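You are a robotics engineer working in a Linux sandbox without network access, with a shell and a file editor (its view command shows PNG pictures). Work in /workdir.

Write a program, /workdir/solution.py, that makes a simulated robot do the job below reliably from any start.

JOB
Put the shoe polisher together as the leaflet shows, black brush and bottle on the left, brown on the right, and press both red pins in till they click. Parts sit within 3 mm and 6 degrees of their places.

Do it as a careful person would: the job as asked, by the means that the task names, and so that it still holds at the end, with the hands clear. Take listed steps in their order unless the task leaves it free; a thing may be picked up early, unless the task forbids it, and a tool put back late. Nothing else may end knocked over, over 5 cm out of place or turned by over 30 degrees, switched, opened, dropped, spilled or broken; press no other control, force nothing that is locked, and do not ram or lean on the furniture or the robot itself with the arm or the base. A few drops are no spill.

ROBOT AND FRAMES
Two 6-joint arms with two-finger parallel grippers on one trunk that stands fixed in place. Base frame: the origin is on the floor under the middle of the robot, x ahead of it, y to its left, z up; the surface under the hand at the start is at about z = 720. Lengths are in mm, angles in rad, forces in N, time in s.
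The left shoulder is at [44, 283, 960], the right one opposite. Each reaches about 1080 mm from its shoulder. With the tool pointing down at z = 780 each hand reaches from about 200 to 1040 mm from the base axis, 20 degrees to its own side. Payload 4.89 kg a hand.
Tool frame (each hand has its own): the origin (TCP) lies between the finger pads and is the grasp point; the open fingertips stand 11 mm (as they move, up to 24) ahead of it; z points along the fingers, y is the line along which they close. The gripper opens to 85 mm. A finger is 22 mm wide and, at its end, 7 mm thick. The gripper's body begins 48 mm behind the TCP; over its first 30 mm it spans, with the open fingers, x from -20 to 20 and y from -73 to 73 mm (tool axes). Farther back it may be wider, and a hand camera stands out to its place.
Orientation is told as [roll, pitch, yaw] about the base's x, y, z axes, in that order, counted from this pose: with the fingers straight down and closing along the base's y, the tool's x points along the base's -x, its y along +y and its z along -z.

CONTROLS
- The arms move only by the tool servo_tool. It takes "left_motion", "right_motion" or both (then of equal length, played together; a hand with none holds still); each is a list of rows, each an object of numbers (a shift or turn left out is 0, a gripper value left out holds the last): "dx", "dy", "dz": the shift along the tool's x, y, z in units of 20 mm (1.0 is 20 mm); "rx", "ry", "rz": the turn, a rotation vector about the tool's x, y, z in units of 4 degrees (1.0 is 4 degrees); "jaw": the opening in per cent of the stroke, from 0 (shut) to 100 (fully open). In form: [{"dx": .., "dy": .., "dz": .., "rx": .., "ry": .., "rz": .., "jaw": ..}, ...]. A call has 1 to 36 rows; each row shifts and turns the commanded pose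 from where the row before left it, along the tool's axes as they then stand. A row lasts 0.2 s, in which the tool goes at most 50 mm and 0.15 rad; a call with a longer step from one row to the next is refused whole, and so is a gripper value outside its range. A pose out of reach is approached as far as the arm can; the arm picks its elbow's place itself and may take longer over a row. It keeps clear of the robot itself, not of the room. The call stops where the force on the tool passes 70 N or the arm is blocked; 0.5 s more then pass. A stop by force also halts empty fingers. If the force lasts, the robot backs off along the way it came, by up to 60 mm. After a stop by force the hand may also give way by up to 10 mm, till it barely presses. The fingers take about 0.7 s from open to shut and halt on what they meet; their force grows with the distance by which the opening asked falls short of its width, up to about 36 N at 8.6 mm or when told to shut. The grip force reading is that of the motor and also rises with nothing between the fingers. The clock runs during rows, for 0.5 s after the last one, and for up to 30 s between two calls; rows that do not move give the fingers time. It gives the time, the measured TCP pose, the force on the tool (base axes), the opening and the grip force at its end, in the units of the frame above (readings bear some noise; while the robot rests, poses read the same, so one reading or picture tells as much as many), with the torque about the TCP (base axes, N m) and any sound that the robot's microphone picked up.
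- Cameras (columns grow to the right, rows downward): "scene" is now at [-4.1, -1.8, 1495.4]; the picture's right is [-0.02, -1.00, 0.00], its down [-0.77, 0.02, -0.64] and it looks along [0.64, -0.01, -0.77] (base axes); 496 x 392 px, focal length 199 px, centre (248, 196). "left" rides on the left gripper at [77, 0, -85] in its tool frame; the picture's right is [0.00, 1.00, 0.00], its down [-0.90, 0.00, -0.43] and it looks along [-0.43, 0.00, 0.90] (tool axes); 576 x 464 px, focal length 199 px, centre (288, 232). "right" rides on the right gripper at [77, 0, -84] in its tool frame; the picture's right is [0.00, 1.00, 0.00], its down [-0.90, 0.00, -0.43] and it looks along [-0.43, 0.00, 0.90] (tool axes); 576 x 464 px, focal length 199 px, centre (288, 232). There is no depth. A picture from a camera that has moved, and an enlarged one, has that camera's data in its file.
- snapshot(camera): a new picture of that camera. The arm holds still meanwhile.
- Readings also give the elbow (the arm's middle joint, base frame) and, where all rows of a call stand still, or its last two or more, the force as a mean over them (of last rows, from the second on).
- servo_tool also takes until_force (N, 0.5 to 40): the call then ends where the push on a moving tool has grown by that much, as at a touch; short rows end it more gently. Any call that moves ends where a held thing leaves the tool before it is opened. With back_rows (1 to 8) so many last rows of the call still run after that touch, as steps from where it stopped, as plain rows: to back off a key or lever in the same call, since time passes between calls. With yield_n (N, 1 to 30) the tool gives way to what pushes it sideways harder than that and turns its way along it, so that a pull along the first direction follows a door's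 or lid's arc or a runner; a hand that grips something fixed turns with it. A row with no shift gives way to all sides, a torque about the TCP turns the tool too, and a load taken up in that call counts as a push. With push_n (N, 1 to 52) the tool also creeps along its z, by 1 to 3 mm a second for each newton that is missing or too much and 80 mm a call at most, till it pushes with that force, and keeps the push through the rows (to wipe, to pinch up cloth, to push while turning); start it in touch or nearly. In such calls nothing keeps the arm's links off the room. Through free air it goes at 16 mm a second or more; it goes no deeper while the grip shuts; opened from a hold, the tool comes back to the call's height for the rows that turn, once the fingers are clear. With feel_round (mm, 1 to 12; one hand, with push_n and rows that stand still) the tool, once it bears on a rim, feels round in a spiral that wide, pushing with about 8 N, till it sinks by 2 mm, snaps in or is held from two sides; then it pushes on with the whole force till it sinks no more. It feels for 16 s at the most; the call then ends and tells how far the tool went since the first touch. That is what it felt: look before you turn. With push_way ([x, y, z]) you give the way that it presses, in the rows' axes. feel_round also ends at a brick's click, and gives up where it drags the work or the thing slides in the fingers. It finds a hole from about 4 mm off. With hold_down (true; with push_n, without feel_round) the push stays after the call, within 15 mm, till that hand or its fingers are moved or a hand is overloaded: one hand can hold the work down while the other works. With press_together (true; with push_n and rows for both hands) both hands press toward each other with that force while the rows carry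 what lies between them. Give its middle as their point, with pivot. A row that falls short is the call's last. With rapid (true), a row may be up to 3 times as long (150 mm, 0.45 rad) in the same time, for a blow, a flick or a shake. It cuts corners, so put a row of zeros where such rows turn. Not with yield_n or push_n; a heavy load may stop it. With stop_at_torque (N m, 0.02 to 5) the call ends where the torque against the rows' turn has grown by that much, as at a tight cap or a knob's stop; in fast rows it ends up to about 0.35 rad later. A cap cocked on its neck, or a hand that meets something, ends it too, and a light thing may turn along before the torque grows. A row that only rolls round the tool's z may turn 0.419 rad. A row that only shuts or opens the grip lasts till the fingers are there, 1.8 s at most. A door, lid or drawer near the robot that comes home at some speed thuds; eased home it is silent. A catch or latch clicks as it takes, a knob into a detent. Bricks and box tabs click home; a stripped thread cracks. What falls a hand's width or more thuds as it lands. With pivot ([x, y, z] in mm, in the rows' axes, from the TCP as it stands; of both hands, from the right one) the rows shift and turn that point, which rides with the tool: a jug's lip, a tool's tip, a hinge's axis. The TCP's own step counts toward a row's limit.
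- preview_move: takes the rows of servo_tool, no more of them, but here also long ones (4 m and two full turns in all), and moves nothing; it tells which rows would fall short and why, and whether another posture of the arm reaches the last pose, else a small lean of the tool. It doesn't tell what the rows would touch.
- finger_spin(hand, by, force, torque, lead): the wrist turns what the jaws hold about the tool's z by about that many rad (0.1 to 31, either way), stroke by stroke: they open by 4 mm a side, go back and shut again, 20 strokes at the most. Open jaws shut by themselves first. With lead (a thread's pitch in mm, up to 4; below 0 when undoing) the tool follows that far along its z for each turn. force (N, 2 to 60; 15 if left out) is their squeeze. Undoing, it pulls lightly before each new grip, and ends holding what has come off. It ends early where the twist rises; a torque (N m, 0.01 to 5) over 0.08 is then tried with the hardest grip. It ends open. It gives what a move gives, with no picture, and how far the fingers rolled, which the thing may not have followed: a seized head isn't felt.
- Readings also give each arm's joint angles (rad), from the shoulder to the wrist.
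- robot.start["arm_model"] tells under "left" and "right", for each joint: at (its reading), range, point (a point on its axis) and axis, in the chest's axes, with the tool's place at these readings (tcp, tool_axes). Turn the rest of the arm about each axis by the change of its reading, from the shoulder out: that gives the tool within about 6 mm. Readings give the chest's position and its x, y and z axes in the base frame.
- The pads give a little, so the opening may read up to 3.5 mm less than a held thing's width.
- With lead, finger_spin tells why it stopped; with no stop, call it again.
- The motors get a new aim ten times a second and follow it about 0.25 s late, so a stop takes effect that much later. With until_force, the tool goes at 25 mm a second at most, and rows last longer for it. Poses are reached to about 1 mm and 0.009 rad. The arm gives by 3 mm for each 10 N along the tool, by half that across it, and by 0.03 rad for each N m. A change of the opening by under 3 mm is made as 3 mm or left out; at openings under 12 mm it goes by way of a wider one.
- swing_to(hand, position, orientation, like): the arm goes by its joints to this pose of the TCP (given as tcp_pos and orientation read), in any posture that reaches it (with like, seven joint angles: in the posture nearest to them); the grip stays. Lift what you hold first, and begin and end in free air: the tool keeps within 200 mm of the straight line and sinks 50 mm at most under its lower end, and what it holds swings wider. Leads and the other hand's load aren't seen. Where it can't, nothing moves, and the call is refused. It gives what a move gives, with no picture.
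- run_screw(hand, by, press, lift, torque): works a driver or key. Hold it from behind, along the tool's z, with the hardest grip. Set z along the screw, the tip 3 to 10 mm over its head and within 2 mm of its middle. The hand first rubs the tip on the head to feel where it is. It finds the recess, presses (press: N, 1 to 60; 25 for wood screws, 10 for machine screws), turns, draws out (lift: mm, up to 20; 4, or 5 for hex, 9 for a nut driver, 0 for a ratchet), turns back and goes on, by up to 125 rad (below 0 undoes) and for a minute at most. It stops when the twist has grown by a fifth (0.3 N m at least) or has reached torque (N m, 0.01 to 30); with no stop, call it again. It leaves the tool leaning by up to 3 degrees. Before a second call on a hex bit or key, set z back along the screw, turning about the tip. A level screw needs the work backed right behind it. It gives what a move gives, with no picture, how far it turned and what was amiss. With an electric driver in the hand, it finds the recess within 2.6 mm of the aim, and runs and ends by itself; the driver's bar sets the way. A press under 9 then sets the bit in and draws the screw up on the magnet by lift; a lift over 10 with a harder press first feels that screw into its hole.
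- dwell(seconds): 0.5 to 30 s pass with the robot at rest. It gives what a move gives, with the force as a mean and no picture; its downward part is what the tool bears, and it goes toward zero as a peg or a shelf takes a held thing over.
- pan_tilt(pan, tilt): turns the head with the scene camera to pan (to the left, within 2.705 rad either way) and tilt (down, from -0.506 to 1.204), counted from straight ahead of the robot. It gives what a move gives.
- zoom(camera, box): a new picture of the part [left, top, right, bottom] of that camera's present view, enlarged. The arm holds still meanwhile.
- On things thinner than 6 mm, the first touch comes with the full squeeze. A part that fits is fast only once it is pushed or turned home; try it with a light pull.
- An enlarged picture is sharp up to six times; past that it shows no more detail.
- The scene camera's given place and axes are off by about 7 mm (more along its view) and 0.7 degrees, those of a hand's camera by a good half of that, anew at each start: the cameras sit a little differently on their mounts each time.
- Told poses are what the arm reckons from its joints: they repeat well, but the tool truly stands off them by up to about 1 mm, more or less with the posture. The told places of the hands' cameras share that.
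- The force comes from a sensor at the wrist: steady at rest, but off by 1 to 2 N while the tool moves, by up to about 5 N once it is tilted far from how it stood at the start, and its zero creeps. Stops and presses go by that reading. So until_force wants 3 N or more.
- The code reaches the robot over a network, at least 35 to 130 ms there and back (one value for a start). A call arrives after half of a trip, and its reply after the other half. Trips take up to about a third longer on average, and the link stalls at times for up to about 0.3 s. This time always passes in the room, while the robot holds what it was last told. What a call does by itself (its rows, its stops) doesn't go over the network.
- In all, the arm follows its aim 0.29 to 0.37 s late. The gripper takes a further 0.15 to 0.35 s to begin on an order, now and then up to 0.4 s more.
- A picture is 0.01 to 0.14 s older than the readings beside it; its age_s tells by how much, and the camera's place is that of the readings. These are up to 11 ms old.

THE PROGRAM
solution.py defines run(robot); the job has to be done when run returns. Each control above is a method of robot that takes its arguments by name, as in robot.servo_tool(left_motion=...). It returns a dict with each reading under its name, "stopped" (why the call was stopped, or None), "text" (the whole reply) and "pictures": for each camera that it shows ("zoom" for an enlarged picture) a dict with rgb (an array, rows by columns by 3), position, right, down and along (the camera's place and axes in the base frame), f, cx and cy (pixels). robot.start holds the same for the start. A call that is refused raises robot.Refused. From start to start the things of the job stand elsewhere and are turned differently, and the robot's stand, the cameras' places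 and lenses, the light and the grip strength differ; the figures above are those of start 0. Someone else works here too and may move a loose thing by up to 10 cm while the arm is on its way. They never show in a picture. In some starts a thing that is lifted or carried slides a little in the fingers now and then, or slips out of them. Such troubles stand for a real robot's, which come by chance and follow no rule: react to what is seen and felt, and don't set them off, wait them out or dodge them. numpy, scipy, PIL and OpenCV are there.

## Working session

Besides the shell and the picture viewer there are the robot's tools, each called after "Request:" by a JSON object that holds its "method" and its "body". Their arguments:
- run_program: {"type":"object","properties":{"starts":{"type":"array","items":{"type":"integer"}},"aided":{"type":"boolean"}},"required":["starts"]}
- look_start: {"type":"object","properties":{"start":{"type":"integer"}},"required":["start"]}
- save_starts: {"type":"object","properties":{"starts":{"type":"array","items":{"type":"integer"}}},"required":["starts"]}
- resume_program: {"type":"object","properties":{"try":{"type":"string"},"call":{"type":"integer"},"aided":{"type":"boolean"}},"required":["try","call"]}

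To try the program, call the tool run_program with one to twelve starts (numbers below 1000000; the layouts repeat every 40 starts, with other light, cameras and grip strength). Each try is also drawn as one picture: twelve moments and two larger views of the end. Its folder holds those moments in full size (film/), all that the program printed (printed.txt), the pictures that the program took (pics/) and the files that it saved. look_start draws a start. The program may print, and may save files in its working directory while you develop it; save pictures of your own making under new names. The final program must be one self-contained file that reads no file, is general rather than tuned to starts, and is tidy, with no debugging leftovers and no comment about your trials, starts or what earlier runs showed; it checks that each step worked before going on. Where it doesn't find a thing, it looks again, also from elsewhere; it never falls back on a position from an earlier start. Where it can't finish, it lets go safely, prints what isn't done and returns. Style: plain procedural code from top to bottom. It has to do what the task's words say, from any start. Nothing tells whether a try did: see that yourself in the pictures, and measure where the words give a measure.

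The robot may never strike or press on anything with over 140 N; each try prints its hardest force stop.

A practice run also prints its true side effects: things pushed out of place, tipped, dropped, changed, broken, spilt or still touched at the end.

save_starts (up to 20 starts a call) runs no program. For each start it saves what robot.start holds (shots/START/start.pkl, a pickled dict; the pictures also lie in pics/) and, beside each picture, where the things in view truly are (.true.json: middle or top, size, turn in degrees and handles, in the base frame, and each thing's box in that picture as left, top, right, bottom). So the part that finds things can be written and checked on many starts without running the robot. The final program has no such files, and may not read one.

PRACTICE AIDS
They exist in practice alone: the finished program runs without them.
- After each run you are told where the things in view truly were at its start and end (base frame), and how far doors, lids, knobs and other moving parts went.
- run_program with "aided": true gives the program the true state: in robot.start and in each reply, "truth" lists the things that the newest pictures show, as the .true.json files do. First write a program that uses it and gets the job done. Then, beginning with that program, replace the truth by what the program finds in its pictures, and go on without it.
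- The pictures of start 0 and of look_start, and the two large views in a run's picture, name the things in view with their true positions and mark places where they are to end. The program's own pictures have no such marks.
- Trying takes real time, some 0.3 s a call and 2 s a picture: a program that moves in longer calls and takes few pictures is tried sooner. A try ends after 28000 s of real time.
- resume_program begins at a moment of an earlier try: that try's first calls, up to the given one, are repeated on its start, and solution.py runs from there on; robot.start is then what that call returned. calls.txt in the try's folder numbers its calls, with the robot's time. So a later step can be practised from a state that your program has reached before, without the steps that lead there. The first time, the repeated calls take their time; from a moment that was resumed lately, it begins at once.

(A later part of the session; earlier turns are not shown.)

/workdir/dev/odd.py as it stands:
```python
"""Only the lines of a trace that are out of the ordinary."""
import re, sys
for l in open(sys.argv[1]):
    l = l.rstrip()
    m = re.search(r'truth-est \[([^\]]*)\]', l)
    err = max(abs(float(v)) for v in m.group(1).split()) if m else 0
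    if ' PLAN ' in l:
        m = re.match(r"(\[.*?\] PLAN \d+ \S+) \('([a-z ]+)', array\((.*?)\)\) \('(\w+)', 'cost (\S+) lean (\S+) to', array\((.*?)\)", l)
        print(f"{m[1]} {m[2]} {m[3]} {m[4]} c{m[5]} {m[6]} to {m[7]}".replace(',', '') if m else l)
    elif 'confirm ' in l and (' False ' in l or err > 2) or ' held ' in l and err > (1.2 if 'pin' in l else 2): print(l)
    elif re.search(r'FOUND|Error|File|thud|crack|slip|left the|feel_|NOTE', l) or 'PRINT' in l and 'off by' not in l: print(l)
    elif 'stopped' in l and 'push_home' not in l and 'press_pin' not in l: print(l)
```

Request:
{"method": "run_program", "body": {"starts": [80,82,83,85,86,87,88,89], "aided": true}}

```text
start 80: the program ran to its end; ended at 1057 s after 515 calls; force stops 0; side effects: none; picture: runs/030_start80/film.png
truly, at the start (base frame, mm): metal flange middle [585.0, 220.0, 747.0], turned 0.0 degrees; black brush wheel middle [695.0, 265.0, 772.0], turned 0.0 degrees; yellow spacer middle [585.0, 320.0, 742.0], turned 180.0 degrees; felt buff middle [695.0, 332.0, 771.0], turned 0.0 degrees; metal flange middle [585.0, 270.0, 747.0], turned 0.0 degrees; green splash guard middle [719.0, 173.0, 789.0], turned -90.0 degrees; black cream bottle middle [459.0, 200.0, 766.0], turned 112.0 degrees; metal flange middle [585.0, -360.0, 747.0], turned 0.0 degrees; brown brush wheel middle [695.0, -406.0, 772.0], turned 0.0 degrees; yellow spacer middle [585.0, -460.0, 742.0], turned 180.0 degrees; felt buff middle [695.0, -472.0, 771.0], turned 0.0 degrees; metal flange middle [585.0, -410.0, 747.0], turned 0.0 degrees; green splash guard middle [703.0, -315.0, 736.0], turned 10.0 degrees; brown cream bottle middle [534.0, -320.0, 766.0], turned -96.0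 degrees; red locking pin middle [502.0, 380.0, 731.0], turned -177.0 degrees; red locking pin middle [497.0, -440.0, 736.0], turned 18.0 degrees
truly, at the end (base frame, mm): metal flange middle [600.0, 8.0, 795.0], turned 180.0 degrees; black brush wheel middle [600.0, 27.0, 795.0], turned -180.0 degrees; yellow spacer middle [600.0, 50.0, 795.0], turned 0.0 degrees; felt buff middle [600.0, 69.0, 795.0], turned 180.0 degrees; metal flange middle [600.0, 84.0, 795.0], turned 180.0 degrees; green splash guard middle [636.0, 46.0, 803.0], turned -90.0 degrees; black cream bottle middle [600.0, -42.0, 844.0], turned 107.0 degrees; metal flange middle [600.0, -148.0, 795.0], turned 180.0 degrees; brown brush wheel middle [600.0, -167.0, 795.0], turned 180.0 degrees; yellow spacer middle [600.0, -190.0, 795.0], turned 180.0 degrees; felt buff middle [600.0, -209.0, 795.0], turned 180.0 degrees; metal flange middle [600.0, -224.0, 795.0], turned 0.0 degrees; green splash guard middle [636.0, -187.0, 803.0], turned -90.0 degrees; brown cream bottle middle [600.0, -99.0, 844.0], turned -94.0 degrees; red locking pin middle [600.0, 96.0, 799.0], turned 9.0 degrees; red locking pin middle [600.0, -237.0, 799.0], turned -135.0 degrees

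start 82: the program ran to its end; ended at 1175 s after 575 calls; force stops 0; side effects: none; picture: runs/030_start82/film.png
truly, at the start (base frame, mm): metal flange middle [685.0, 220.0, 747.0], turned 0.0 degrees; black brush wheel middle [795.0, 265.0, 772.0], turned 0.0 degrees; yellow spacer middle [685.0, 320.0, 742.0], turned 180.0 degrees; felt buff middle [795.0, 332.0, 771.0], turned 0.0 degrees; metal flange middle [685.0, 270.0, 747.0], turned 0.0 degrees; green splash guard middle [819.0, 173.0, 789.0], turned -90.0 degrees; black cream bottle middle [529.0, 171.0, 766.0], turned 147.0 degrees; metal flange middle [685.0, -360.0, 747.0], turned 0.0 degrees; brown brush wheel middle [795.0, -405.0, 772.0], turned 0.0 degrees; yellow spacer middle [685.0, -460.0, 742.0], turned 180.0 degrees; felt buff middle [795.0, -472.0, 771.0], turned 0.0 degrees; metal flange middle [685.0, -410.0, 747.0], turned 0.0 degrees; green splash guard middle [819.0, -313.0, 789.0], turned -90.0 degrees; brown cream bottle middle [645.0, -299.0, 766.0], turned -48.0 degrees; red locking pin middle [597.0, 330.0, 736.0], turned -81.0 degrees; red locking pin middle [604.0, -384.0, 736.0], turned 151.0 degrees
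truly, at the end (base frame, mm): metal flange middle [700.0, 8.0, 795.0], turned 180.0 degrees; black brush wheel middle [700.0, 27.0, 795.0], turned -180.0 degrees; yellow spacer middle [700.0, 50.0, 795.0], turned 0.0 degrees; felt buff middle [700.0, 69.0, 795.0], turned 0.0 degrees; metal flange middle [700.0, 84.0, 795.0], turned 0.0 degrees; green splash guard middle [736.0, 46.0, 803.0], turned -90.0 degrees; black cream bottle middle [700.0, -41.0, 844.0], turned 150.0 degrees; metal flange middle [700.0, -148.0, 795.0], turned 180.0 degrees; brown brush wheel middle [700.0, -167.0, 795.0], turned 180.0 degrees; yellow spacer middle [700.0, -190.0, 795.0], turned 180.0 degrees; felt buff middle [700.0, -209.0, 795.0], turned 0.0 degrees; metal flange middle [700.0, -224.0, 795.0], turned 180.0 degrees; green splash guard middle [736.0, -186.0, 803.0], turned -90.0 degrees; brown cream bottle middle [701.0, -99.0, 844.0], turned -54.0 degrees; red locking pin middle [700.0, 96.0, 799.0], turned 56.0 degrees; red locking pin middle [700.0, -237.0, 799.0], turned -106.0 degrees

start 83: the program ran to its end; ended at 1197 s after 566 calls; force stops 0; side effects: none; picture: runs/030_start83/film.png
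truly, at the start (base frame, mm): metal flange middle [635.0, 320.0, 747.0], turned 0.0 degrees; black brush wheel middle [745.0, 365.0, 772.0], turned 0.0 degrees; yellow spacer middle [635.0, 420.0, 742.0], turned 180.0 degrees; felt buff middle [745.0, 432.0, 771.0], turned 3.0 degrees; metal flange middle [635.0, 370.0, 747.0], turned 0.0 degrees; green splash guard middle [831.0, 45.0, 734.0], turned -5.0 degrees; black cream bottle middle [506.0, 216.0, 766.0], turned 44.0 degrees; metal flange middle [635.0, -260.0, 747.0], turned 0.0 degrees; brown brush wheel middle [745.0, -305.0, 772.0], turned 0.0 degrees; yellow spacer middle [635.0, -360.0, 742.0], turned 180.0 degrees; felt buff middle [745.0, -372.0, 771.0], turned 3.0 degrees; metal flange middle [635.0, -310.0, 747.0], turned 0.0 degrees; green splash guard middle [689.0, -205.0, 736.0], turned -105.0 degrees; brown cream bottle middle [558.0, -266.0, 766.0], turned -129.0 degrees; red locking pin middle [445.0, 304.0, 738.0], turned -162.0 degrees; red locking pin middle [573.0, -393.0, 736.0], turned 158.0 degrees
truly, at the end (base frame, mm): metal flange middle [650.0, 108.0, 795.0], turned 180.0 degrees; black brush wheel middle [650.0, 127.0, 795.0], turned 180.0 degrees; yellow spacer middle [650.0, 150.0, 795.0], turned 180.0 degrees; felt buff middle [650.0, 169.0, 795.0], turned 180.0 degrees; metal flange middle [650.0, 184.0, 795.0], turned 0.0 degrees; green splash guard middle [686.0, 146.0, 803.0], turned -90.0 degrees; black cream bottle middle [650.0, 59.0, 844.0], turned 41.0 degrees; metal flange middle [650.0, -48.0, 795.0], turned 180.0 degrees; brown brush wheel middle [650.0, -67.0, 795.0], turned 0.0 degrees; yellow spacer middle [650.0, -90.0, 795.0], turned 0.0 degrees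; felt buff middle [650.0, -109.0, 795.0], turned 180.0 degrees; metal flange middle [650.0, -124.0, 795.0], turned 180.0 degrees; green splash guard middle [686.0, -86.0, 803.0], turned -90.0 degrees; brown cream bottle middle [651.0, 1.0, 844.0], turned -124.0 degrees; red locking pin middle [650.0, 196.0, 799.0], turned 134.0 degrees; red locking pin middle [650.0, -137.0, 799.0], turned -47.0 degrees

start 85: the program ran to its end; ended at 1116 s after 547 calls; force stops 0; side effects: none; picture: runs/030_start85/film.png
truly, at the start (base frame, mm): metal flange middle [735.0, 370.0, 747.0], turned 0.0 degrees; black brush wheel middle [845.0, 415.0, 772.0], turned 0.0 degrees; yellow spacer middle [735.0, 470.0, 742.0], turned 180.0 degrees; felt buff middle [845.0, 482.0, 771.0], turned 1.0 degrees; metal flange middle [735.0, 420.0, 747.0], turned 0.0 degrees; green splash guard middle [860.0, 210.0, 752.0], turned -117.0 degrees; black cream bottle middle [630.0, 287.0, 766.0], turned 13.0 degrees; metal flange middle [735.0, -210.0, 747.0], turned 0.0 degrees; brown brush wheel middle [845.0, -255.0, 772.0], turned 0.0 degrees; yellow spacer middle [735.0, -310.0, 742.0], turned 180.0 degrees; felt buff middle [845.0, -322.0, 771.0], turned 1.0 degrees; metal flange middle [735.0, -260.0, 747.0], turned 0.0 degrees; green splash guard middle [869.0, -163.0, 789.0], turned -90.0 degrees; brown cream bottle middle [725.0, -171.0, 766.0], turned 101.0 degrees; red locking pin middle [588.0, 425.0, 736.0], turned 34.0 degrees; red locking pin middle [616.0, -225.0, 736.0], turned 13.0 degrees
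truly, at the end (base frame, mm): metal flange middle [750.0, 158.0, 795.0], turned 0.0 degrees; black brush wheel middle [750.0, 177.0, 795.0], turned 0.0 degrees; yellow spacer middle [750.0, 200.0, 795.0], turned 0.0 degrees; felt buff middle [750.0, 219.0, 795.0], turned 0.0 degrees; metal flange middle [750.0, 234.0, 795.0], turned 0.0 degrees; green splash guard middle [786.0, 196.0, 803.0], turned -90.0 degrees; black cream bottle middle [751.0, 109.0, 844.0], turned 10.0 degrees; brown brush wheel middle [750.0, -17.0, 795.0], turned 180.0 degrees; yellow spacer middle [750.0, -40.0, 795.0], turned 180.0 degrees; felt buff middle [750.0, -59.0, 795.0], turned 0.0 degrees; metal flange middle [750.0, -74.0, 795.0], turned 0.0 degrees; green splash guard middle [786.0, -36.0, 803.0], turned -90.0 degrees; brown cream bottle middle [750.0, 51.0, 844.0], turned 105.0 degrees; red locking pin middle [750.0, 246.0, 799.0], turned 76.0 degrees; red locking pin middle [750.0, -87.0, 799.0], turned -150.0 degrees

start 86: the program ran to its end; ended at 1220 s after 623 calls; force stops 0; side effects: none; picture: runs/030_start86/film.png
truly, at the start (base frame, mm): metal flange middle [635.0, 220.0, 747.0], turned 0.0 degrees; black brush wheel middle [745.0, 265.0, 772.0], turned 0.0 degrees; yellow spacer middle [635.0, 320.0, 742.0], turned 180.0 degrees; felt buff middle [745.0, 332.0, 771.0], turned -1.0 degrees; metal flange middle [635.0, 270.0, 747.0], turned 0.0 degrees; green splash guard middle [844.0, 156.0, 733.0], turned 173.0 degrees; black cream bottle middle [537.0, 201.0, 766.0], turned -115.0 degrees; metal flange middle [635.0, -360.0, 747.0], turned 0.0 degrees; brown brush wheel middle [745.0, -405.0, 772.0], turned 0.0 degrees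; yellow spacer middle [635.0, -460.0, 742.0], turned 180.0 degrees; felt buff middle [745.0, -472.0, 771.0], turned -1.0 degrees; metal flange middle [635.0, -410.0, 747.0], turned 0.0 degrees; green splash guard middle [815.0, -151.0, 737.0], turned 24.0 degrees; brown cream bottle middle [545.0, -353.0, 766.0], turned -64.0 degrees; red locking pin middle [478.0, 232.0, 736.0], turned -53.0 degrees; red locking pin middle [514.0, -544.0, 727.0], turned -66.0 degrees
truly, at the end (base frame, mm): metal flange middle [650.0, 8.0, 795.0], turned 0.0 degrees; black brush wheel middle [650.0, 27.0, 795.0], turned 180.0 degrees; yellow spacer middle [650.0, 50.0, 795.0], turned 0.0 degrees; felt buff middle [650.0, 69.0, 795.0], turned 180.0 degrees; metal flange middle [650.0, 84.0, 795.0], turned 180.0 degrees; green splash guard middle [686.0, 46.0, 803.0], turned -90.0 degrees; black cream bottle middle [651.0, -42.0, 844.0], turned -116.0 degrees; metal flange middle [650.0, -148.0, 795.0], turned 0.0 degrees; brown brush wheel middle [650.0, -167.0, 795.0], turned 180.0 degrees; yellow spacer middle [650.0, -190.0, 795.0], turned 180.0 degrees; felt buff middle [650.0, -209.0, 795.0], turned 0.0 degrees; metal flange middle [650.0, -224.0, 795.0], turned 180.0 degrees; green splash guard middle [686.0, -186.0, 803.0], turned -90.0 degrees; brown cream bottle middle [650.0, -99.0, 844.0], turned -66.0 degrees; red locking pin middle [650.0, 96.0, 799.0], turned 77.0 degrees; red locking pin middle [650.0, -237.0, 799.0], turned 34.0 degrees

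start 87: the program ran to its end; ended at 1170 s after 562 calls; force stops 0; side effects: none; picture: runs/030_start87/film.png
truly, at the start (base frame, mm): metal flange middle [735.0, 170.0, 747.0], turned 0.0 degrees; black brush wheel middle [845.0, 215.0, 772.0], turned 0.0 degrees; yellow spacer middle [735.0, 270.0, 742.0], turned 180.0 degrees; felt buff middle [845.0, 282.0, 771.0], turned 1.0 degrees; metal flange middle [735.0, 220.0, 747.0], turned 0.0 degrees; green splash guard middle [904.0, -41.0, 732.0], turned -130.0 degrees; black cream bottle middle [566.0, 149.0, 766.0], turned 123.0 degrees; metal flange middle [735.0, -410.0, 747.0], turned 0.0 degrees; brown brush wheel middle [845.0, -455.0, 772.0], turned -5.0 degrees; yellow spacer middle [735.0, -510.0, 742.0], turned 180.0 degrees; felt buff middle [845.0, -522.0, 771.0], turned 1.0 degrees; metal flange middle [735.0, -460.0, 747.0], turned 0.0 degrees; green splash guard middle [847.0, -370.0, 744.0], turned 29.0 degrees; brown cream bottle middle [628.0, -332.0, 766.0], turned 34.0 degrees; red locking pin middle [601.0, 270.0, 736.0], turned 40.0 degrees; red locking pin middle [619.0, -506.0, 736.0], turned 54.0 degrees
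truly, at the end (base frame, mm): metal flange middle [750.0, -42.0, 795.0], turned 0.0 degrees; black brush wheel middle [750.0, -23.0, 795.0], turned 180.0 degrees; yellow spacer middle [750.0, 0.0, 795.0], turned 180.0 degrees; felt buff middle [750.0, 19.0, 795.0], turned 180.0 degrees; metal flange middle [750.0, 34.0, 795.0], turned -1.0 degrees; green splash guard middle [786.0, -5.0, 803.0], turned -90.0 degrees; black cream bottle middle [751.0, -91.0, 844.0], turned 127.0 degrees; metal flange middle [750.0, -198.0, 795.0], turned 180.0 degrees; brown brush wheel middle [750.0, -217.0, 795.0], turned 180.0 degrees; yellow spacer middle [750.0, -240.0, 795.0], turned 0.0 degrees; felt buff middle [750.0, -259.0, 795.0], turned 0.0 degrees; metal flange middle [750.0, -274.0, 795.0], turned 0.0 degrees; green splash guard middle [786.0, -237.0, 803.0], turned -90.0 degrees; brown cream bottle middle [750.0, -149.0, 844.0], turned 30.0 degrees; red locking pin middle [750.0, 46.0, 799.0], turned 74.0 degrees; red locking pin middle [750.0, -287.0, 799.0], turned -138.0 degrees

start 88: the program ran to its end; ended at 1289 s after 631 calls; force stops 0; side effects: none; picture: runs/030_start88/film.png
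truly, at the start (base frame, mm): metal flange middle [685.0, 170.0, 747.0], turned 0.0 degrees; black brush wheel middle [795.0, 215.0, 772.0], turned 0.0 degrees; yellow spacer middle [686.0, 271.0, 742.0], turned 180.0 degrees; felt buff middle [795.0, 282.0, 771.0], turned -1.0 degrees; metal flange middle [685.0, 220.0, 747.0], turned 0.0 degrees; green splash guard middle [599.0, 257.0, 736.0], turned 117.0 degrees; black cream bottle middle [520.0, 13.0, 766.0], turned 133.0 degrees; metal flange middle [685.0, -410.0, 747.0], turned 0.0 degrees; brown brush wheel middle [795.0, -455.0, 772.0], turned 0.0 degrees; yellow spacer middle [685.0, -510.0, 742.0], turned 180.0 degrees; felt buff middle [795.0, -522.0, 771.0], turned -1.0 degrees; metal flange middle [685.0, -460.0, 747.0], turned 0.0 degrees; green splash guard middle [827.0, -371.0, 731.0], turned 85.0 degrees; brown cream bottle middle [559.0, -410.0, 766.0], turned 84.0 degrees; red locking pin middle [550.0, 172.0, 736.0], turned -135.0 degrees; red locking pin middle [599.0, -556.0, 736.0], turned 98.0 degrees
truly, at the end (base frame, mm): metal flange middle [700.0, -42.0, 795.0], turned 0.0 degrees; black brush wheel middle [700.0, -23.0, 795.0], turned 180.0 degrees; yellow spacer middle [700.0, 0.0, 795.0], turned 180.0 degrees; felt buff middle [700.0, 19.0, 795.0], turned 180.0 degrees; metal flange middle [700.0, 34.0, 795.0], turned 180.0 degrees; green splash guard middle [736.0, -4.0, 803.0], turned -90.0 degrees; black cream bottle middle [700.0, -92.0, 844.0], turned 136.0 degrees; metal flange middle [700.0, -198.0, 795.0], turned 0.0 degrees; brown brush wheel middle [700.0, -217.0, 795.0], turned 0.0 degrees; yellow spacer middle [700.0, -240.0, 795.0], turned 180.0 degrees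; felt buff middle [700.0, -259.0, 795.0], turned 0.0 degrees; metal flange middle [700.0, -274.0, 795.0], turned 180.0 degrees; green splash guard middle [736.0, -236.0, 803.0], turned -90.0 degrees; brown cream bottle middle [700.0, -148.0, 844.0], turned 79.0 degrees; red locking pin middle [700.0, 46.0, 799.0], turned 105.0 degrees; red locking pin middle [700.0, -287.0, 799.0], turned -150.0 degrees

start 89: the program ran to its end; ended at 1073 s after 539 calls; force stops 0; side effects: none; picture: runs/030_start89/film.png
truly, at the start (base frame, mm): metal flange middle [735.0, 320.0, 747.0], turned 0.0 degrees; black brush wheel middle [845.0, 365.0, 772.0], turned 0.0 degrees; yellow spacer middle [735.0, 420.0, 742.0], turned 180.0 degrees; felt buff middle [845.0, 432.0, 771.0], turned 1.0 degrees; metal flange middle [735.0, 370.0, 747.0], turned 0.0 degrees; green splash guard middle [905.0, 238.0, 731.0], turned 87.0 degrees; black cream bottle middle [636.0, 245.0, 766.0], turned -173.0 degrees; metal flange middle [735.0, -260.0, 747.0], turned 0.0 degrees; brown brush wheel middle [845.0, -305.0, 772.0], turned 0.0 degrees; yellow spacer middle [735.0, -360.0, 742.0], turned 180.0 degrees; felt buff middle [845.0, -372.0, 771.0], turned 1.0 degrees; metal flange middle [735.0, -310.0, 747.0], turned 0.0 degrees; green splash guard middle [869.0, -213.0, 789.0], turned -90.0 degrees; brown cream bottle middle [654.0, -190.0, 766.0], turned -175.0 degrees; red locking pin middle [640.0, 328.0, 736.0], turned 93.0 degrees; red locking pin middle [649.0, -352.0, 736.0], turned -8.0 degrees
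truly, at the end (base frame, mm): metal flange middle [750.0, 108.0, 795.0], turned 0.0 degrees; black brush wheel middle [750.0, 127.0, 795.0], turned 180.0 degrees; yellow spacer middle [750.0, 150.0, 795.0], turned -180.0 degrees; felt buff middle [750.0, 169.0, 795.0], turned 180.0 degrees; metal flange middle [750.0, 184.0, 795.0], turned -180.0 degrees; green splash guard middle [786.0, 145.0, 803.0], turned -90.0 degrees; black cream bottle middle [750.0, 58.0, 844.0], turned -174.0 degrees; metal flange middle [750.0, -48.0, 795.0], turned 0.0 degrees; brown brush wheel middle [750.0, -67.0, 795.0], turned 180.0 degrees; yellow spacer middle [750.0, -90.0, 795.0], turned 0.0 degrees; felt buff middle [750.0, -109.0, 795.0], turned 0.0 degrees; metal flange middle [750.0, -124.0, 795.0], turned 0.0 degrees; green splash guard middle [786.0, -86.0, 803.0], turned -90.0 degrees; brown cream bottle middle [751.0, 1.0, 844.0], turned -176.0 degrees; red locking pin middle [750.0, 196.0, 799.0], turned 74.0 degrees; red locking pin middle [750.0, -137.0, 799.0], turned -136.0 degrees
```

```bash
cd /workdir; cat dev/tr.sh; for s in 80 82 83 85 86 87 88 89; do echo "== $s"; dev/tr.sh 030_start$s odd 170 | grep -v -e calib -e FOUND | head -24; cat runs/030_start$s/printed.txt | head -5; done
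```

```text
#!/bin/bash
# tr.sh RUN [width] | tr.sh RUN all FROM TO [width] | tr.sh RUN odd [width]
f=$(ls -d /workdir/runs/$1*/ | head -1)trace.txt
short() { sed 's/  */ /g; s/array//g; s/\[ /[/g; s/truth-est/T-E/; s/<transfer//; s/<fit_part//; s/stopped in row/row/; s/ (left hand)//; s/ (right hand)//; s/: F.s line.*//; s/-0\. /0 /g; s/ 0\. / 0 /g'; }
if [ "$2" = all ]; then awk -v a=$3 -v b=$4 '{n=substr($0,2,4)+0; if(n>=a&&n<=b) print}' $f | short | cut -c1-${5:-230}
elif [ "$2" = odd ]; then python3 /workdir/dev/odd.py $f | short | cut -c1-${3:-170}
else grep -E 'PLAN|PRINT|confirm |held |FOUND|stopped|Error|File|sound|slip|left the' $f | short | cut -c1-${2:-190}; fi
== 80
[61 99.6] PLAN 0 1.6s flange [-15.1 289.9 17.9] left c0.5 2/0 to [0. 78. 66.]
[88 184.2] PLAN 1 0.6s flange [-15.3 -290.3 18.2] right c0.5 0/0 to [0. -78. 66.]
[114 235.8] PLAN 2 0.2s black brush [94.9 334.8 43.4] left c1.1 30/0 to [0. 97. 66.]
[142 291.8] PLAN 3 0.1s brown brush [94.9 -334.8 44. ] right c0.7 4/0 to [0. -97. 66.]
[168 346.3] PLAN 4 4.3s spacer [-15.2 -390.1 12.3] right c1.1 1/0 to [0. -120. 66.]
[194 402.1] PLAN 5 4.7s spacer [-14.9 390.4 12.3] left c1.1 2/0 to [0. 120. 66.]
[220 457.2] PLAN 6 0.2s buff [94.9 402. 42.2] left c0.5 0/0 to [0. 139. 66.]
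[246 505.8] PLAN 7 0.0s buff [95. -402.6 41.5] right c0.5 0/0 to [0. -139. 66.]
[272 554.1] PLAN 8 4.8s flange [-15.2 340.2 18.2] left c1.1 8/7 to [0. 154. 66.]
[298 609.7] PLAN 9 4.8s flange [-15.2 -340.3 18.5] right c1.1 7/7 to [0. -154. 66.]
[324 665.9] PLAN 10 1.7s pin [-100.3 -378.7 6.6] right c2.7 49/48 to [0. -167.4 89.8]
[359 743.7] PLAN 11 1.8s pin [-97.3 458.7 0.1] left c3.2 53/58 to [0. 167.4 89.8]
[394 822.9] PLAN 12 0.1s black bottle [-141.1 270.2 37.3] left c-0.1 0/0 to [0. 29. 115.1]
[425 879.1] PLAN 13 0.0s brown bottle [-66.1 -250.2 37.8] right c-0.1 0/0 to [0. -29. 115.1]
[455 937.0] PLAN 14 0.1s guard [102.2 -242.7 7.2] right c1.4 42/20 to [38. -116. 74.]
[485 1000.5] PLAN 15 0.0s guard [119.6 243.3 60.1] left c0.2 1/0 to [38. 116. 74.]
[515 1056.9] NOTE memory 379 MB cpu 118
== 82
[61 100.0] PLAN 0 1.3s flange [-15. 289.8 18.6] left c0.5 1/0 to [0. 78. 66.]
[87 183.1] PLAN 1 0.5s flange [-14.9 -290.2 17.9] right c0.5 0/0 to [0. -78. 66.]
[114 237.7] PLAN 2 0.2s black brush [94.7 334.6 43.6] left c1.1 30/0 to [0. 97. 66.]
[140 292.7] PLAN 3 0.5s brown bottle [-54.8 -229.2 37.4] right c-0.1 1/0 to [-155. -120. 37.]
[162 326.5] PLAN 4 0.1s brown brush [94.4 -334.8 44.3] right c1.1 30/0 to [0. -97. 66.]
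[190 385.1] PLAN 5 4.9s spacer [-15.3 389.2 11.9] left c1.2 3/0 to [0. 120. 66.]
[218 444.3] PLAN 6 3.9s spacer [-14.3 -391. 12. ] right c1.1 3/0 to [0. -120. 66.]
[244 500.4] PLAN 7 0.1s buff [95. -402.3 42.4] right c0.5 1/0 to [0. -139. 66.]
[272 552.3] PLAN 8 0.1s buff [95.2 402.2 41.6] left c0.5 1/0 to [0. 139. 66.]
[299 602.6] PLAN 9 4.3s flange [-15.2 340. 18.1] left c1.1 8/7 to [0. 154. 66.]
[325 658.0] PLAN 10 4.3s flange [-15. -340.5 18.1] right c1.1 5/7 to [0. -154. 66.]
[351 713.4] PLAN 11 2.2s pin [-105. 410.2 6.9] left c2.5 52/38 to [0. 167.4 89.8]
[388 796.4] PLAN 12 11.7s pin [-87. -319.4 6.3] right c1.2 2/0 to [-110. -420. 11.]
[410 841.5] PLAN 13 1.6s pin [-110.5 -421.1 7.5] right c2.4 54/38 to [0. -167.4 89.8]
[428 885.7] r bring_home<carry_out 2 rows push_=6 feel_=2.5 p [-10.8 -183.6 98.1] miss [0.1 0.5 -9.6] F [1.2, 1.7, 1.2] gap 13.7 the right tool went since the first touch
[449 924.4] PLAN 14 0.0s black bottle [-170.9 241.2 37.5] left c-0.1 0/0 to [0. 29. 115.1]
[484 991.7] PLAN 15 0.0s brown bottle [-154.1 -120.6 37.5] right c-0.1 1/0 to [0. -29. 115.1]
[515 1052.5] PLAN 16 0.0s guard [119.7 243.2 59.8] left c0.2 1/0 to [38. 116. 74.]
[545 1111.8] PLAN 17 0.0s guard [119.5 -243.4 60.3] right c0.2 1/0 to [38. -116. 74.]
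[575 1174.3] NOTE memory 380 MB cpu 138
== 83
[61 100.7] PLAN 0 3.4s flange [-15. -290.2 18.1] right c0.7 1/0 to [0. -78. 66.]
[88 189.7] PLAN 1 0.5s flange [-15.2 290.2 18.3] left c0.5 0/0 to [0. 78. 66.]
[114 241.3] PLAN 2 0.2s black brush [94.8 335.3 43.1] left c0.7 6/0 to [0. 97. 66.]
[118 247.7] confirm black brush [50, 51] True mark 0.70 [95.3 332.9 43.1] moved [0.5 -2.4 0.1] axis [-1. -100. 3.] (T-E [-0.3 2.1 -0.1] tilt 90)
[141 295.9] PLAN 3 2.4s guard [39.8 -235.1 6.3] right c1.3 26/25 to [-140. -180. 7.7]
[163 336.4] PLAN 4 0.1s brown brush [94.6 -335.3 43.7] right c0.7 1/0 to [0. -97. 66.]
[191 393.0] PLAN 5 4.8s spacer [-15.2 389.5 12.4] left c1.1 3/0 to [0. 120. 66.]
[217 450.5] PLAN 6 4.1s spacer [-15. -390.3 12.3] right c1.1 1/0 to [0. -120. 66.]
[243 505.9] PLAN 7 0.1s buff [94.5 401.8 42.8] left c0.5 0/0 to [0. 139. 66.]
[270 555.1] PLAN 8 0.1s buff [94.9 -402.1 42.1] right c0.5 0/0 to [0. -139. 66.]
[296 603.7] PLAN 9 4.8s flange [-15.1 340.3 18.2] left c1.1 6/7 to [0. 154. 66.]
[322 660.2] PLAN 10 4.6s flange [-15. -340.5 18.3] right c1.1 5/7 to [0. -154. 66.]
[348 716.2] PLAN 11 1.8s pin [-80.3 -432.2 6.9] right c2.6 46/48 to [0. -167.4 89.8]
[383 796.1] PLAN 12 27.6s pin [-204.5 274.9 -1.5] left c3.0 47/45 to [-110. 420. 11.]
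[405 865.5] PLAN 13 1.7s pin [-108.6 420.3 7. ] left c2.5 56/38 to [0. 167.4 89.8]
[419 894.3] held pin change [0.4 0.1 -1.7] [-1.2 -0.3 0.8] (T-E [0. -1.4 0.1] tilt 3)
[423 907.9] l bring_home<carry_out 2 rows push_=6 feel_=2.5 p [-9. 184.4 97.4] miss [-0.3 0.4 -13. ] F [0.4, -0.3, 1.2] gap 13.6 the left tool went since the first touch:
[444 946.0] PLAN 14 0.1s black bottle [-144. 186.2 37.5] left c-0.1 0/0 to [0. 29. 115.1]
[475 1004.9] PLAN 15 0.0s brown bottle [-91.9 -296.2 37.5] right c-0.1 0/0 to [0. -29. 115.1]
[505 1062.6] PLAN 16 0.2s guard [181.1 15.7 5.4] right c2.3 54/10 to [38. 116. 74.]
[536 1132.5] PLAN 17 0.2s guard [-141.8 -180. 6.7] right c1.6 45/20 to [38. -116. 74.]
[566 1196.7] NOTE memory 366 MB cpu 154
== 85
[62 101.1] PLAN 0 2.2s guard [110. 129.4 23.1] left c0.7 11/5 to [-140. 90. 7.7]
[84 171.2] PLAN 1 0.7s flange [-15.1 290.1 18.2] left c0.5 0/0 to [0. 78. 66.]
[113 227.3] PLAN 2 0.5s flange [-15.2 -290.2 18.6] right c0.5 0/0 to [0. -78. 66.]
[139 279.9] PLAN 3 0.1s black brush [94.8 334.6 43.5] left c0.7 3/0 to [0. 97. 66.]
[165 334.9] PLAN 4 0.1s brown brush [94.3 -334.7 44.6] right c1.1 30/0 to [0. -97. 66.]
[192 388.6] PLAN 5 3.9s spacer [-15.1 389.3 11.9] left c1.2 3/0 to [0. 120. 66.]
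[221 448.2] PLAN 6 3.6s spacer [-14.7 -390.4 12.3] right c1.1 1/0 to [0. -120. 66.]
[247 503.3] PLAN 7 0.1s buff [94.7 401.7 42.7] left c0.5 1/0 to [0. 139. 66.]
[274 553.8] PLAN 8 0.1s buff [94.7 -402.1 42.2] right c0.5 0/0 to [0. -139. 66.]
[300 602.4] PLAN 9 4.0s flange [-15.2 340. 18.4] left c1.1 6/7 to [0. 154. 66.]
[326 657.3] PLAN 10 3.8s flange [-15.2 -340.3 18.6] right c1.0 6/7 to [0. -154. 66.]
[352 712.2] PLAN 11 1.4s pin [-131.2 -314. 7.1] right c2.6 48/48 to [0. -167.4 89.8]
[374 760.5] held pin change [0.5 0.8 0.9] [0. 2.3 -0.7] (T-E [0.4 0.1 2. ] tilt 1)
[389 790.6] PLAN 12 1.6s pin [-167. 353.1 6.6] left c2.7 48/48 to [0. 167.4 89.8]
[424 871.0] PLAN 13 0.1s black bottle [-119.9 207. 37.3] left c-0.1 0/0 to [0. 29. 115.1]
[454 929.7] PLAN 14 0.0s brown bottle [-24.9 -251.3 38. ] right c-0.1 0/0 to [0. -29. 115.1]
[485 988.8] PLAN 15 0.0s guard [119.3 -243.2 60.3] right c0.2 1/0 to [38. -116. 74.]
[516 1051.2] PLAN 16 0.1s guard [-139.8 90.4 6.8] left c1.5 44/20 to [38. 116. 74.]
[547 1116.0] NOTE memory 374 MB cpu 122
== 86
[61 97.2] PLAN 0 1.3s flange [-15.2 290. 18.3] left c0.5 2/0 to [0. 78. 66.]
[87 178.2] PLAN 1 0.6s flange [-15.1 -290.4 18.2] right c0.5 1/0 to [0. -78. 66.]
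[113 228.0] PLAN 2 0.2s black brush [95. 335.3 43.7] left c0.7 1/0 to [0. 97. 66.]
[143 284.2] PLAN 3 0.1s brown brush [94.3 -334.3 44.8] right c0.7 3/0 to [0. -97. 66.]
[173 341.5] PLAN 4 4.9s spacer [-15.1 -390.2 12.2] right c1.1 0/0 to [0. -120. 66.]
[202 399.9] PLAN 5 3.8s spacer [-14.9 390.5 12.5] left c1.1 0/0 to [0. 120. 66.]
[231 456.2] PLAN 6 0.1s buff [94.9 -402.3 41.7] right c0.5 0/0 to [0. -139. 66.]
[258 505.0] PLAN 7 0.1s buff [95. 402.4 42.3] left c0.5 0/0 to [0. 139. 66.]
[286 553.5] PLAN 8 4.7s flange [-15.2 340.1 18.5] left c1.1 8/7 to [0. 154. 66.]
[312 607.6] PLAN 9 4.7s flange [-15.1 -340.3 18.5] right c1.1 6/7 to [0. -154. 66.]
[338 662.8] PLAN 10 1.7s pin [-179.8 296.4 7.1] left c2.6 47/48 to [0. 167.4 89.8]
[342 673.3] confirm pin [122, 123] False mark 0.45 [-179.8 296.4 7.1] moved [0. 0 0.] axis [-80. -60. -3.] (T-E [44.8 46.6 -0.5] tilt 90)
[342 673.3] NOTE forget None ['pin'] approach<carry_out
[346 680.0] NOTE search 0
[359 697.0] PLAN 12 3.5s black bottle [-112.9 271.3 37.6] left c-0.1 0/0 to [-155. 150. 37.]
[381 733.2] PLAN 13 1.8s pin [-134.4 342.5 7.8] left c2.5 46/48 to [0. 167.4 89.8]
[420 811.7] PLAN 14 12.7s pin [-126.9 -470. -2.9] right c1.4 0/0 to [-110. -420. 11.]
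[443 865.4] PLAN 15 1.6s pin [-110.1 -423.1 7. ] right c2.5 55/38 to [0. -167.4 89.8]
[480 941.0] PLAN 16 0.0s black bottle [-155. 150. 38.] left c-0.1 0/0 to [0. 29. 115.1]
[510 996.7] PLAN 17 0.0s brown bottle [-105.1 -283.1 37.8] right c-0.1 0/0 to [0. -29. 115.1]
[540 1053.2] PLAN 18 0.1s guard [164.4 -80.7 7.8] right c1.7 30/40 to [38. -116. 74.]
[570 1114.1] PLAN 19 1.7s guard [194.2 226. 4.4] left c0.7 8/5 to [-140. 240. 7.7]
[592 1157.4] PLAN 20 0.1s guard [-139.7 240. 6.8] left c1.6 45/20 to [38. 116. 74.]
[623 1219.9] NOTE memory 377 MB cpu 147
== 87
[60 102.3] PLAN 0 3.0s guard [97.4 -249.8 15.1] right c2.0 12/5 to [-140. -90. 7.7]
[82 174.7] PLAN 1 0.8s flange [-15.2 289.5 18.4] left c0.5 2/0 to [0. 78. 66.]
[110 229.6] PLAN 2 0.6s flange [-15. -290.4 18.3] right c0.5 1/0 to [0. -78. 66.]
[137 283.2] PLAN 3 0.1s black brush [94.5 334.8 43.8] left c0.7 2/0 to [0. 97. 66.]
[164 336.3] PLAN 4 0.1s brown brush [94.4 -335. 44.2] right c0.7 1/0 to [0. -97. 66.]
[192 395.3] PLAN 5 3.9s spacer [-15.4 -389.3 12.1] right c1.2 3/0 to [0. -120. 66.]
[220 455.1] PLAN 6 3.3s spacer [-14.6 390.5 12.4] left c1.1 2/0 to [0. 120. 66.]
[246 510.9] PLAN 7 0.2s buff [94.8 401.9 42.5] left c0.5 0/0 to [0. 139. 66.]
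[272 561.0] PLAN 8 0.0s buff [95. -402.1 41.9] right c0.5 0/0 to [0. -139. 66.]
[298 611.1] PLAN 9 3.8s flange [-15.1 340. 18.1] left c1.1 8/7 to [0. 154. 66.]
[324 666.9] PLAN 10 4.4s flange [-15. -340.5 18.1] right c1.1 4/7 to [0. -154. 66.]
[350 722.7] PLAN 11 1.0s pin [-123.3 -391.7 6.4] right c2.7 58/38 to [0. -167.4 89.8]
[385 801.0] PLAN 12 1.7s pin [-155.5 397.6 6.8] left c2.6 46/48 to [0. 167.4 89.8]
[420 879.7] PLAN 13 0.1s black bottle [-184.1 269.2 37.5] left c-0.1 0/0 to [0. 29. 115.1]
[450 937.8] PLAN 14 0.0s brown bottle [-121.8 -212. 37.6] right c-0.1 0/0 to [0. -29. 115.1]
[480 998.2] PLAN 15 0.5s guard [-138.9 -89.9 7.3] right c1.5 45/20 to [38. -116. 74.]
[510 1063.2] PLAN 16 2.0s guard [154. 78.6 3.2] left c0.9 1/5 to [-140. 240. 7.7]
[532 1105.1] PLAN 17 0.2s guard [-139.1 238.9 7.1] left c1.7 54/10 to [38. 116. 74.]
[562 1170.0] NOTE memory 369 MB cpu 123
== 88
[60 99.7] PLAN 0 1.0s flange [-15.1 289.7 19. ] left c0.5 1/0 to [0. 78. 66.]
[88 184.6] PLAN 1 0.6s flange [-15.2 -290.1 18.4] right c0.5 0/0 to [0. -78. 66.]
[116 238.7] PLAN 2 0.2s black brush [94.9 334.9 43.8] left c0.7 1/0 to [0. 97. 66.]
[142 291.2] PLAN 3 0.1s brown brush [94.4 -335.3 44.1] right c0.7 1/0 to [0. -97. 66.]
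[166 342.0] confirm brown brush [63, 64] True mark 0.70 [-0.4 -96.1 65.4] moved [-0.3 1.3 -1. ] axis [3. 100. -1.] (T-E [-0.1 -2.4 0.6] tilt 90)
[170 347.8] PLAN 4 4.7s spacer [-14.6 -390.7 11.9] right c1.1 3/0 to [0. -120. 66.]
[197 405.3] PLAN 5 11.3s guard [-102.2 377. 6. ] left c1.4 26/25 to [-140. 30. 7.7]
[219 455.2] PLAN 6 3.5s spacer [-14. 390.9 12.7] left c1.1 1/0 to [0. 120. 66.]
[245 509.7] PLAN 7 0.2s buff [94.9 402. 42. ] left c0.5 0/0 to [0. 139. 66.]
[271 558.0] PLAN 8 0.0s buff [94.9 -402.2 42.3] right c0.5 1/0 to [0. -139. 66.]
[298 607.8] PLAN 9 4.2s flange [-15. 340.3 18.5] left c1.1 7/7 to [0. 154. 66.]
[324 662.5] PLAN 10 3.9s flange [-15. -340.6 18.7] right c1.0 4/7 to [0. -154. 66.]
[350 716.9] PLAN 11 0.8s pin [-143.7 285.3 7. ] left c2.8 39/58 to [0. 167.4 89.8]
[354 725.6] confirm pin [129, 130] True mark 0.81 [-143.4 285.2 8.8] moved [0.3 -0.2 1.9] axis [71. -70. -4.] (T-E [0. -0.7 -2.3] tilt 90)
[386 790.8] PLAN 12 1.7s pin [-110.2 -437.2 6.9] right c2.6 45/48 to [0. -167.4 89.8]
[390 797.7] confirm pin [140, 141] False mark 0.38 [-110.2 -437.2 6.9] moved [0. 0 0.] axis [-99. -12. -0.] (T-E [-106.2 42.5 -9. ] tilt 90)
[390 797.7] NOTE forget None ['pin'] approach<carry_out
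[394 802.0] NOTE search 0
[407 819.6] PLAN 14 11.1s pin [-205.6 -383.1 -2.1] right c1.2 0/0 to [-110. -420. 11.]
[429 864.9] PLAN 15 1.7s pin [-112.4 -422.7 7.2] right c2.6 46/48 to [0. -167.4 89.8]
[442 895.9] held pin change [0.7 -0.5 -1.1] [0.2 0.3 0 ] (T-E [-1.3 -0.5 0.5] tilt 4)
[446 909.7] r bring_home<carry_out 2 rows push_=6 feel_=2.5 p [-10.1 -185.2 93.5] miss [0.1 -0.5 -8.2] F [-0.9, 1.6, 0.8] gap 14.1 the right tool went since the first tou
[451 917.7] held pin change [0.6 0 -0.9] [-0.5 8.3 0.6] (T-E [-0.3 2. 0.3] tilt 4)
[467 965.0] r bring_home<carry_out 2 rows push_=6 feel_=2.5 p [1.2 -187. 93.6] miss [-0.1 -0.6 -8.3] F [-0.8, 1.2, 0.9] gap 14.1 the right tool went since the first touch
== 89
[60 97.0] PLAN 0 1.2s flange [-15.1 290. 17.9] left c0.5 1/0 to [0. 78. 66.]
[86 179.2] PLAN 1 0.4s flange [-15.1 -290. 18.2] right c0.5 0/0 to [0. -78. 66.]
[113 230.5] PLAN 2 0.2s black brush [94.6 334.9 43.6] left c0.7 3/0 to [0. 97. 66.]
[139 284.4] PLAN 3 0.1s brown brush [94.4 -334.6 44.7] right c1.1 30/0 to [0. -97. 66.]
[165 335.9] PLAN 4 3.6s spacer [-15.2 -389.8 12.5] right c1.1 1/0 to [0. -120. 66.]
[193 392.8] PLAN 5 3.5s spacer [-14.8 390.2 12.3] left c1.1 1/0 to [0. 120. 66.]
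[220 447.7] PLAN 6 0.1s buff [94.7 401.8 42.2] left c0.5 0/0 to [0. 139. 66.]
[247 496.2] PLAN 7 0.0s buff [94.8 -402.3 42. ] right c0.5 0/0 to [0. -139. 66.]
[274 545.7] PLAN 8 4.2s flange [-15.1 340. 18.1] left c1.1 8/7 to [0. 154. 66.]
[300 599.3] PLAN 9 4.1s flange [-15.1 -340.4 18. ] right c1.1 6/7 to [0. -154. 66.]
[326 652.5] PLAN 10 1.3s pin [-101.1 298.4 7.1] left c2.5 45/48 to [0. 167.4 89.8]
[343 693.9] l bring_home<carry_out 2 rows push_=6 feel_=2.5 p [1.5 190.6 93.4] miss [-0.1 0.5 -10.4] F [-1.1, -0.4, -0.2] gap 13.7 the left tool went since the first touc
[362 729.7] PLAN 11 1.6s pin [-102.2 -391.5 6.8] right c2.6 57/38 to [0. -167.4 89.8]
[397 803.5] PLAN 12 0.1s black bottle [-113.9 215. 37.7] left c-0.1 0/0 to [0. 29. 115.1]
[427 860.0] PLAN 13 0.0s brown bottle [-95.9 -220. 37.6] right c-0.1 0/0 to [0. -29. 115.1]
[457 917.2] PLAN 14 0.1s guard [118.6 -242.8 60.6] right c0.2 1/0 to [38. -116. 74.]
[487 973.1] PLAN 15 1.3s guard [153. 207.6 3.5] left c0.6 10/15 to [-140. 240. 7.7]
[509 1011.2] PLAN 16 0.1s guard [-140.5 239.1 7.1] left c1.6 45/20 to [38. 116. 74.]
[539 1072.2] NOTE memory 386 MB cpu 120
```

```bash
cd /workdir; dev/tr.sh 030_start88 all 429 520 210 | grep -v -e ' look ' -e travel
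```

```text
[429 864.9] watch 15 gu87 gu44 bl73 br77 pi75
[429 864.9] PLAN 15 1.7s ('pin', ([-112.4, -422.7, 7.2])) ('right', 'cost 2.6 lean 46/48 to', ([0. , -167.4, 89.8]), 'grip', ([-8.5, 0 , 20.8]), 30, 26, '')
[433 875.8] confirm pin [161, 162] True mark 0.76 [-112.1 -422.8 7. ] moved [0.3 -0.1 -0.2] axis [-69. 73. -3.] (T-E [-1.3 -0.4 -0.3] tilt 90)
[434 877.7] r take<carry_out 1 rows jaw30 p [-135.9 -397.3 51.3] miss [0.2 0.2 -0.2] F [-0.9, 1.2, 0.1] gap 30.4 
[435 879.5] r take<carry_out 5 rows until=6 p [-122.8 -411.9 33.2] miss [-0.2 -0.1 0.3] F [-0.8, 2.0, -0.6] gap 30.4 
[436 881.0] r take<carry_out 4 rows until=6 p [-118.1 -416.1 27.4] miss [0.5 -0.1 0 ] F [-0.4, 1.7, -0.1] gap 30.4 
[437 883.1] r set_jaw<take 4 rows jaw0 p [-118.1 -416.1 27.4] miss [0.5 -0.1 0 ] F [-0.7, 1.3, -0.4] gap 14.1 
[438 885.0] r take<carry_out 6 rows until=20 p [-118. -415.9 56.8] miss [0.5 0.1 -0.6] F [-0.5, 1.7, -0.7] gap 14.1 
[442 895.9] held pin change [0.7 -0.5 -1.1] [0.2 0.3 0 ] (T-E [-1.3 -0.5 0.5] tilt 4)
[444 904.1] r line_up<bring_home 4 rows p [-9.8 -185.1 115.1] miss [0.4 0.3 0.3] F [-0.8, 1.0, -0.7] gap 14.1 
[445 906.2] r push_home<bring_home 9 rows until=6 p [-10.2 -185.5 101.7] miss [0 -1.2 7.9] F [-0.8, 0.7, -0.1] gap 14.1 row 8
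[446 909.7] r bring_home<carry_out 2 rows push_=6 feel_=2.5 p [-10.1 -185.2 93.5] miss [0.1 -0.5 -8.2] F [-0.9, 1.6, 0.8] gap 14.1 the right tool went since the first touch: [0.0, 0.1, -7.9] | row 2: it sank an
[446 909.7] r push_home<bring_home 0 rows until=6 p [-10.1 -185.2 93.5] miss [] F [-0.9, 1.6, 0.8] gap 14.1 the right tool went since the first touch: [0.0, 0.1, -7.9] | row 2: it sank and bears again, or is he
[447 910.6] r bring_home<carry_out 1 rows p [-10. -185.1 93.7] miss [0.1 0.2 -1.1] F [-0.7, 1.2, -2.7] gap 14.1 
[451 917.7] held pin change [0.6 0 -0.9] [-0.5 8.3 0.6] (T-E [-0.3 2. 0.3] tilt 4)
[454 926.8] r bring_home<carry_out 4 rows p [-10.3 -187.1 123.6] miss [-0.3 -0.4 0.1] F [-0.7, 1.2, -1.1] gap 14.1 
[458 935.5] held pin change [-1.1 1.6 0.4] [1.1 -9.7 -1.8] (T-E [-0.1 -0.6 -0.2] tilt 12)
[463 950.3] held pin change [1. 0 -0.5] [0. 0 -0.1] (T-E [0.2 0.7 0 ] tilt 3)
[465 958.7] r line_up<bring_home 4 rows p [1.9 -186.9 114.6] miss [0.6 0.2 -0.1] F [-0.4, 0.8, 0.1] gap 14.1 
[466 960.7] r push_home<bring_home 9 rows until=6 p [1. -187.1 101.9] miss [-0.3 -1.1 8.2] F [-1.4, 1.1, 0.2] gap 14.1 row 7
[467 965.0] r bring_home<carry_out 2 rows push_=6 feel_=2.5 p [1.2 -187. 93.6] miss [-0.1 -0.6 -8.3] F [-0.8, 1.2, 0.9] gap 14.1 the right tool went since the first touch: [0.0, 0.1, -6.2] | row 2: it sank and 
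[467 965.0] r push_home<bring_home 0 rows until=6 p [1.2 -187. 93.6] miss [] F [-0.8, 1.2, 0.9] gap 14.1 the right tool went since the first touch: [0.0, 0.1, -6.2] | row 2: it sank and bears again, or is held 
[468 965.9] r bring_home<carry_out 1 rows p [1.1 -187.1 94.1] miss [-0.1 0 -0.6] F [-0.9, 1.5, -1.7] gap 14.1 
[472 973.6] held pin change [-0.7 0 0.5] [-0.1 0.2 0 ] (T-E [-0.2 -0.6 -0.6] tilt 2)
[474 982.1] r set_jaw<let_go 3 rows jaw26 p [1.1 -187.1 94.4] miss [-0.1 0 -0.3] F [-1.1, 1.2, 0.1] gap 26.4 
[475 983.4] r let_go<carry_out 3 rows p [1.7 -202.6 108.2] miss [0.1 -0.8 -0.1] F [-0.9, 1.5, -1.0] gap 26.4 
[476 984.9] r let_go<carry_out 4 rows p [2.7 -228. 132.2] miss [0.5 -0.2 0.2] F [-1.3, 1.0, -0.6] gap 26.4 
[478 988.3] r press_pin<secure<carry_out 1 rows p [0.6 -170.6 130.1] miss [0.6 -0.1 -0.3] F [-0.8, 0.5, 0.3] gap 0.0 
[479 993.5] r press_pin<secure<carry_out 22 rows until=35 p [1.6 -169.9 110.9] miss [1.6 0.6 12.5] F [-3.7, 2.6, 31.0] gap 0.0 heard: snap
[480 995.0] r press_pin<secure<carry_out 4 rows jaw40 p [0.3 -171. 156.1] miss [0.3 -0.5 -1.3] F [-1.1, 0.5, -0.1] gap 40.1 
[483 999.1] confirm pin [173, 174] True mark 0.80 [0.2 -166.6 79.4] moved [0.2 -0.1 -0.4] axis [1. 0 100.] (T-E [-0.6 -0.9 0.6] tilt 1)
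[487 1003.0] watch 16 gu88 gu45 bl73 br76
[487 1003.0] PLAN 16 0.1s ('black bottle', ([-180.2, 133. , 37.6])) ('left', 'cost -0.1 lean 0/0 to', ([0. , 29. , 115.1]), 'grip', ([0. , 0 , 19.7]), 49.5, 45.5, '')
[491 1010.1] confirm black bottle [178, 179] True mark 0.76 [-180.2 133.3 37.9] moved [0. 0.2 0.3] axis [0 0 100.] (T-E [-0.3 -0.8 -0.9] tilt 0)
[492 1011.2] l take<carry_out 1 rows jaw50 p [-180.4 133.3 92.3] miss [-0.2 0 -0.3] F [0.4, 0.6, -0.3] gap 50.0 
[493 1013.0] l take<carry_out 5 rows until=6 p [-180.7 133.5 65.4] miss [-0.5 0.2 -0.2] F [-0.5, 0.6, 0.3] gap 50.0 
[494 1014.5] l take<carry_out 4 rows until=6 p [-180.9 133.5 57.6] miss [-0.7 0.2 0 ] F [-0.3, 1.4, 0.5] gap 50.0 
[495 1016.8] l set_jaw<take 5 rows jaw0 p [-180.8 133.6 57.7] miss [-0.4 0.3 0.1] F [-0.2, 1.2, 0.4] gap 34.0 
[496 1018.7] l take<carry_out 6 rows until=20 p [-180.8 133.4 88. ] miss [-0.4 0.1 0.4] F [-0.6, 1.6, 0.5] gap 34.0 
[500 1026.3] held black bottle change [-0.2 0.3 -0.4] [0 0.1 0.3] (T-E [-0.5 -0.7 -0.9] tilt 0)
[502 1032.5] l line_up<bring_home 4 rows p [-0.3 29.5 160.3] miss [0.5 0 -0.2] F [0.1, 0.4, 0.1] gap 34.0 
[503 1035.7] l push_home<bring_home 12 rows until=10.0 p [-1. 29.2 135.5] miss [-0.1 -0.3 5. ] F [-1.8, 2.5, 9.6] gap 34.0 
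[506 1039.8] held black bottle change [-0.2 -0.1 0.2] [-0.1 0.1 0.1] (T-E [-0.7 -0.7 -0.8] tilt 0)
[508 1046.7] l set_jaw<let_go 3 rows jaw46 p [-0.5 28.8 135.5] miss [0.4 -0.7 5. ] F [0.1, 0.9, 0.2] gap 45.6 
[509 1048.0] l let_go<carry_out 3 rows p [-1. 29.7 150.3] miss [-0.2 0.3 -4.6] F [-0.7, 0.8, 0.4] gap 45.6 
[510 1049.3] l let_go<carry_out 3 rows p [-1.1 29.3 186. ] miss [-0.3 -0.2 0.1] F [-0.9, 1.0, 0.1] gap 45.6 
[513 1053.0] confirm black bottle [184, 185] True mark 0.72 [0 28.2 115.7] moved [-0.5 0.1 -0.1] axis [0. 0 100.] (T-E [-0.5 -0.7 -0.7] tilt 0)
[517 1058.9] watch 17 gu89 gu43 bl71 br77
[517 1058.9] PLAN 17 0.0s ('brown bottle', ([-140.9, -290. , 37.5])) ('right', 'cost -0.1 lean 0/0 to', ([0. , -29. , 115.1]), 'grip', ([0. , 0 , 19.7]), 49.5, 45.5, '')
```

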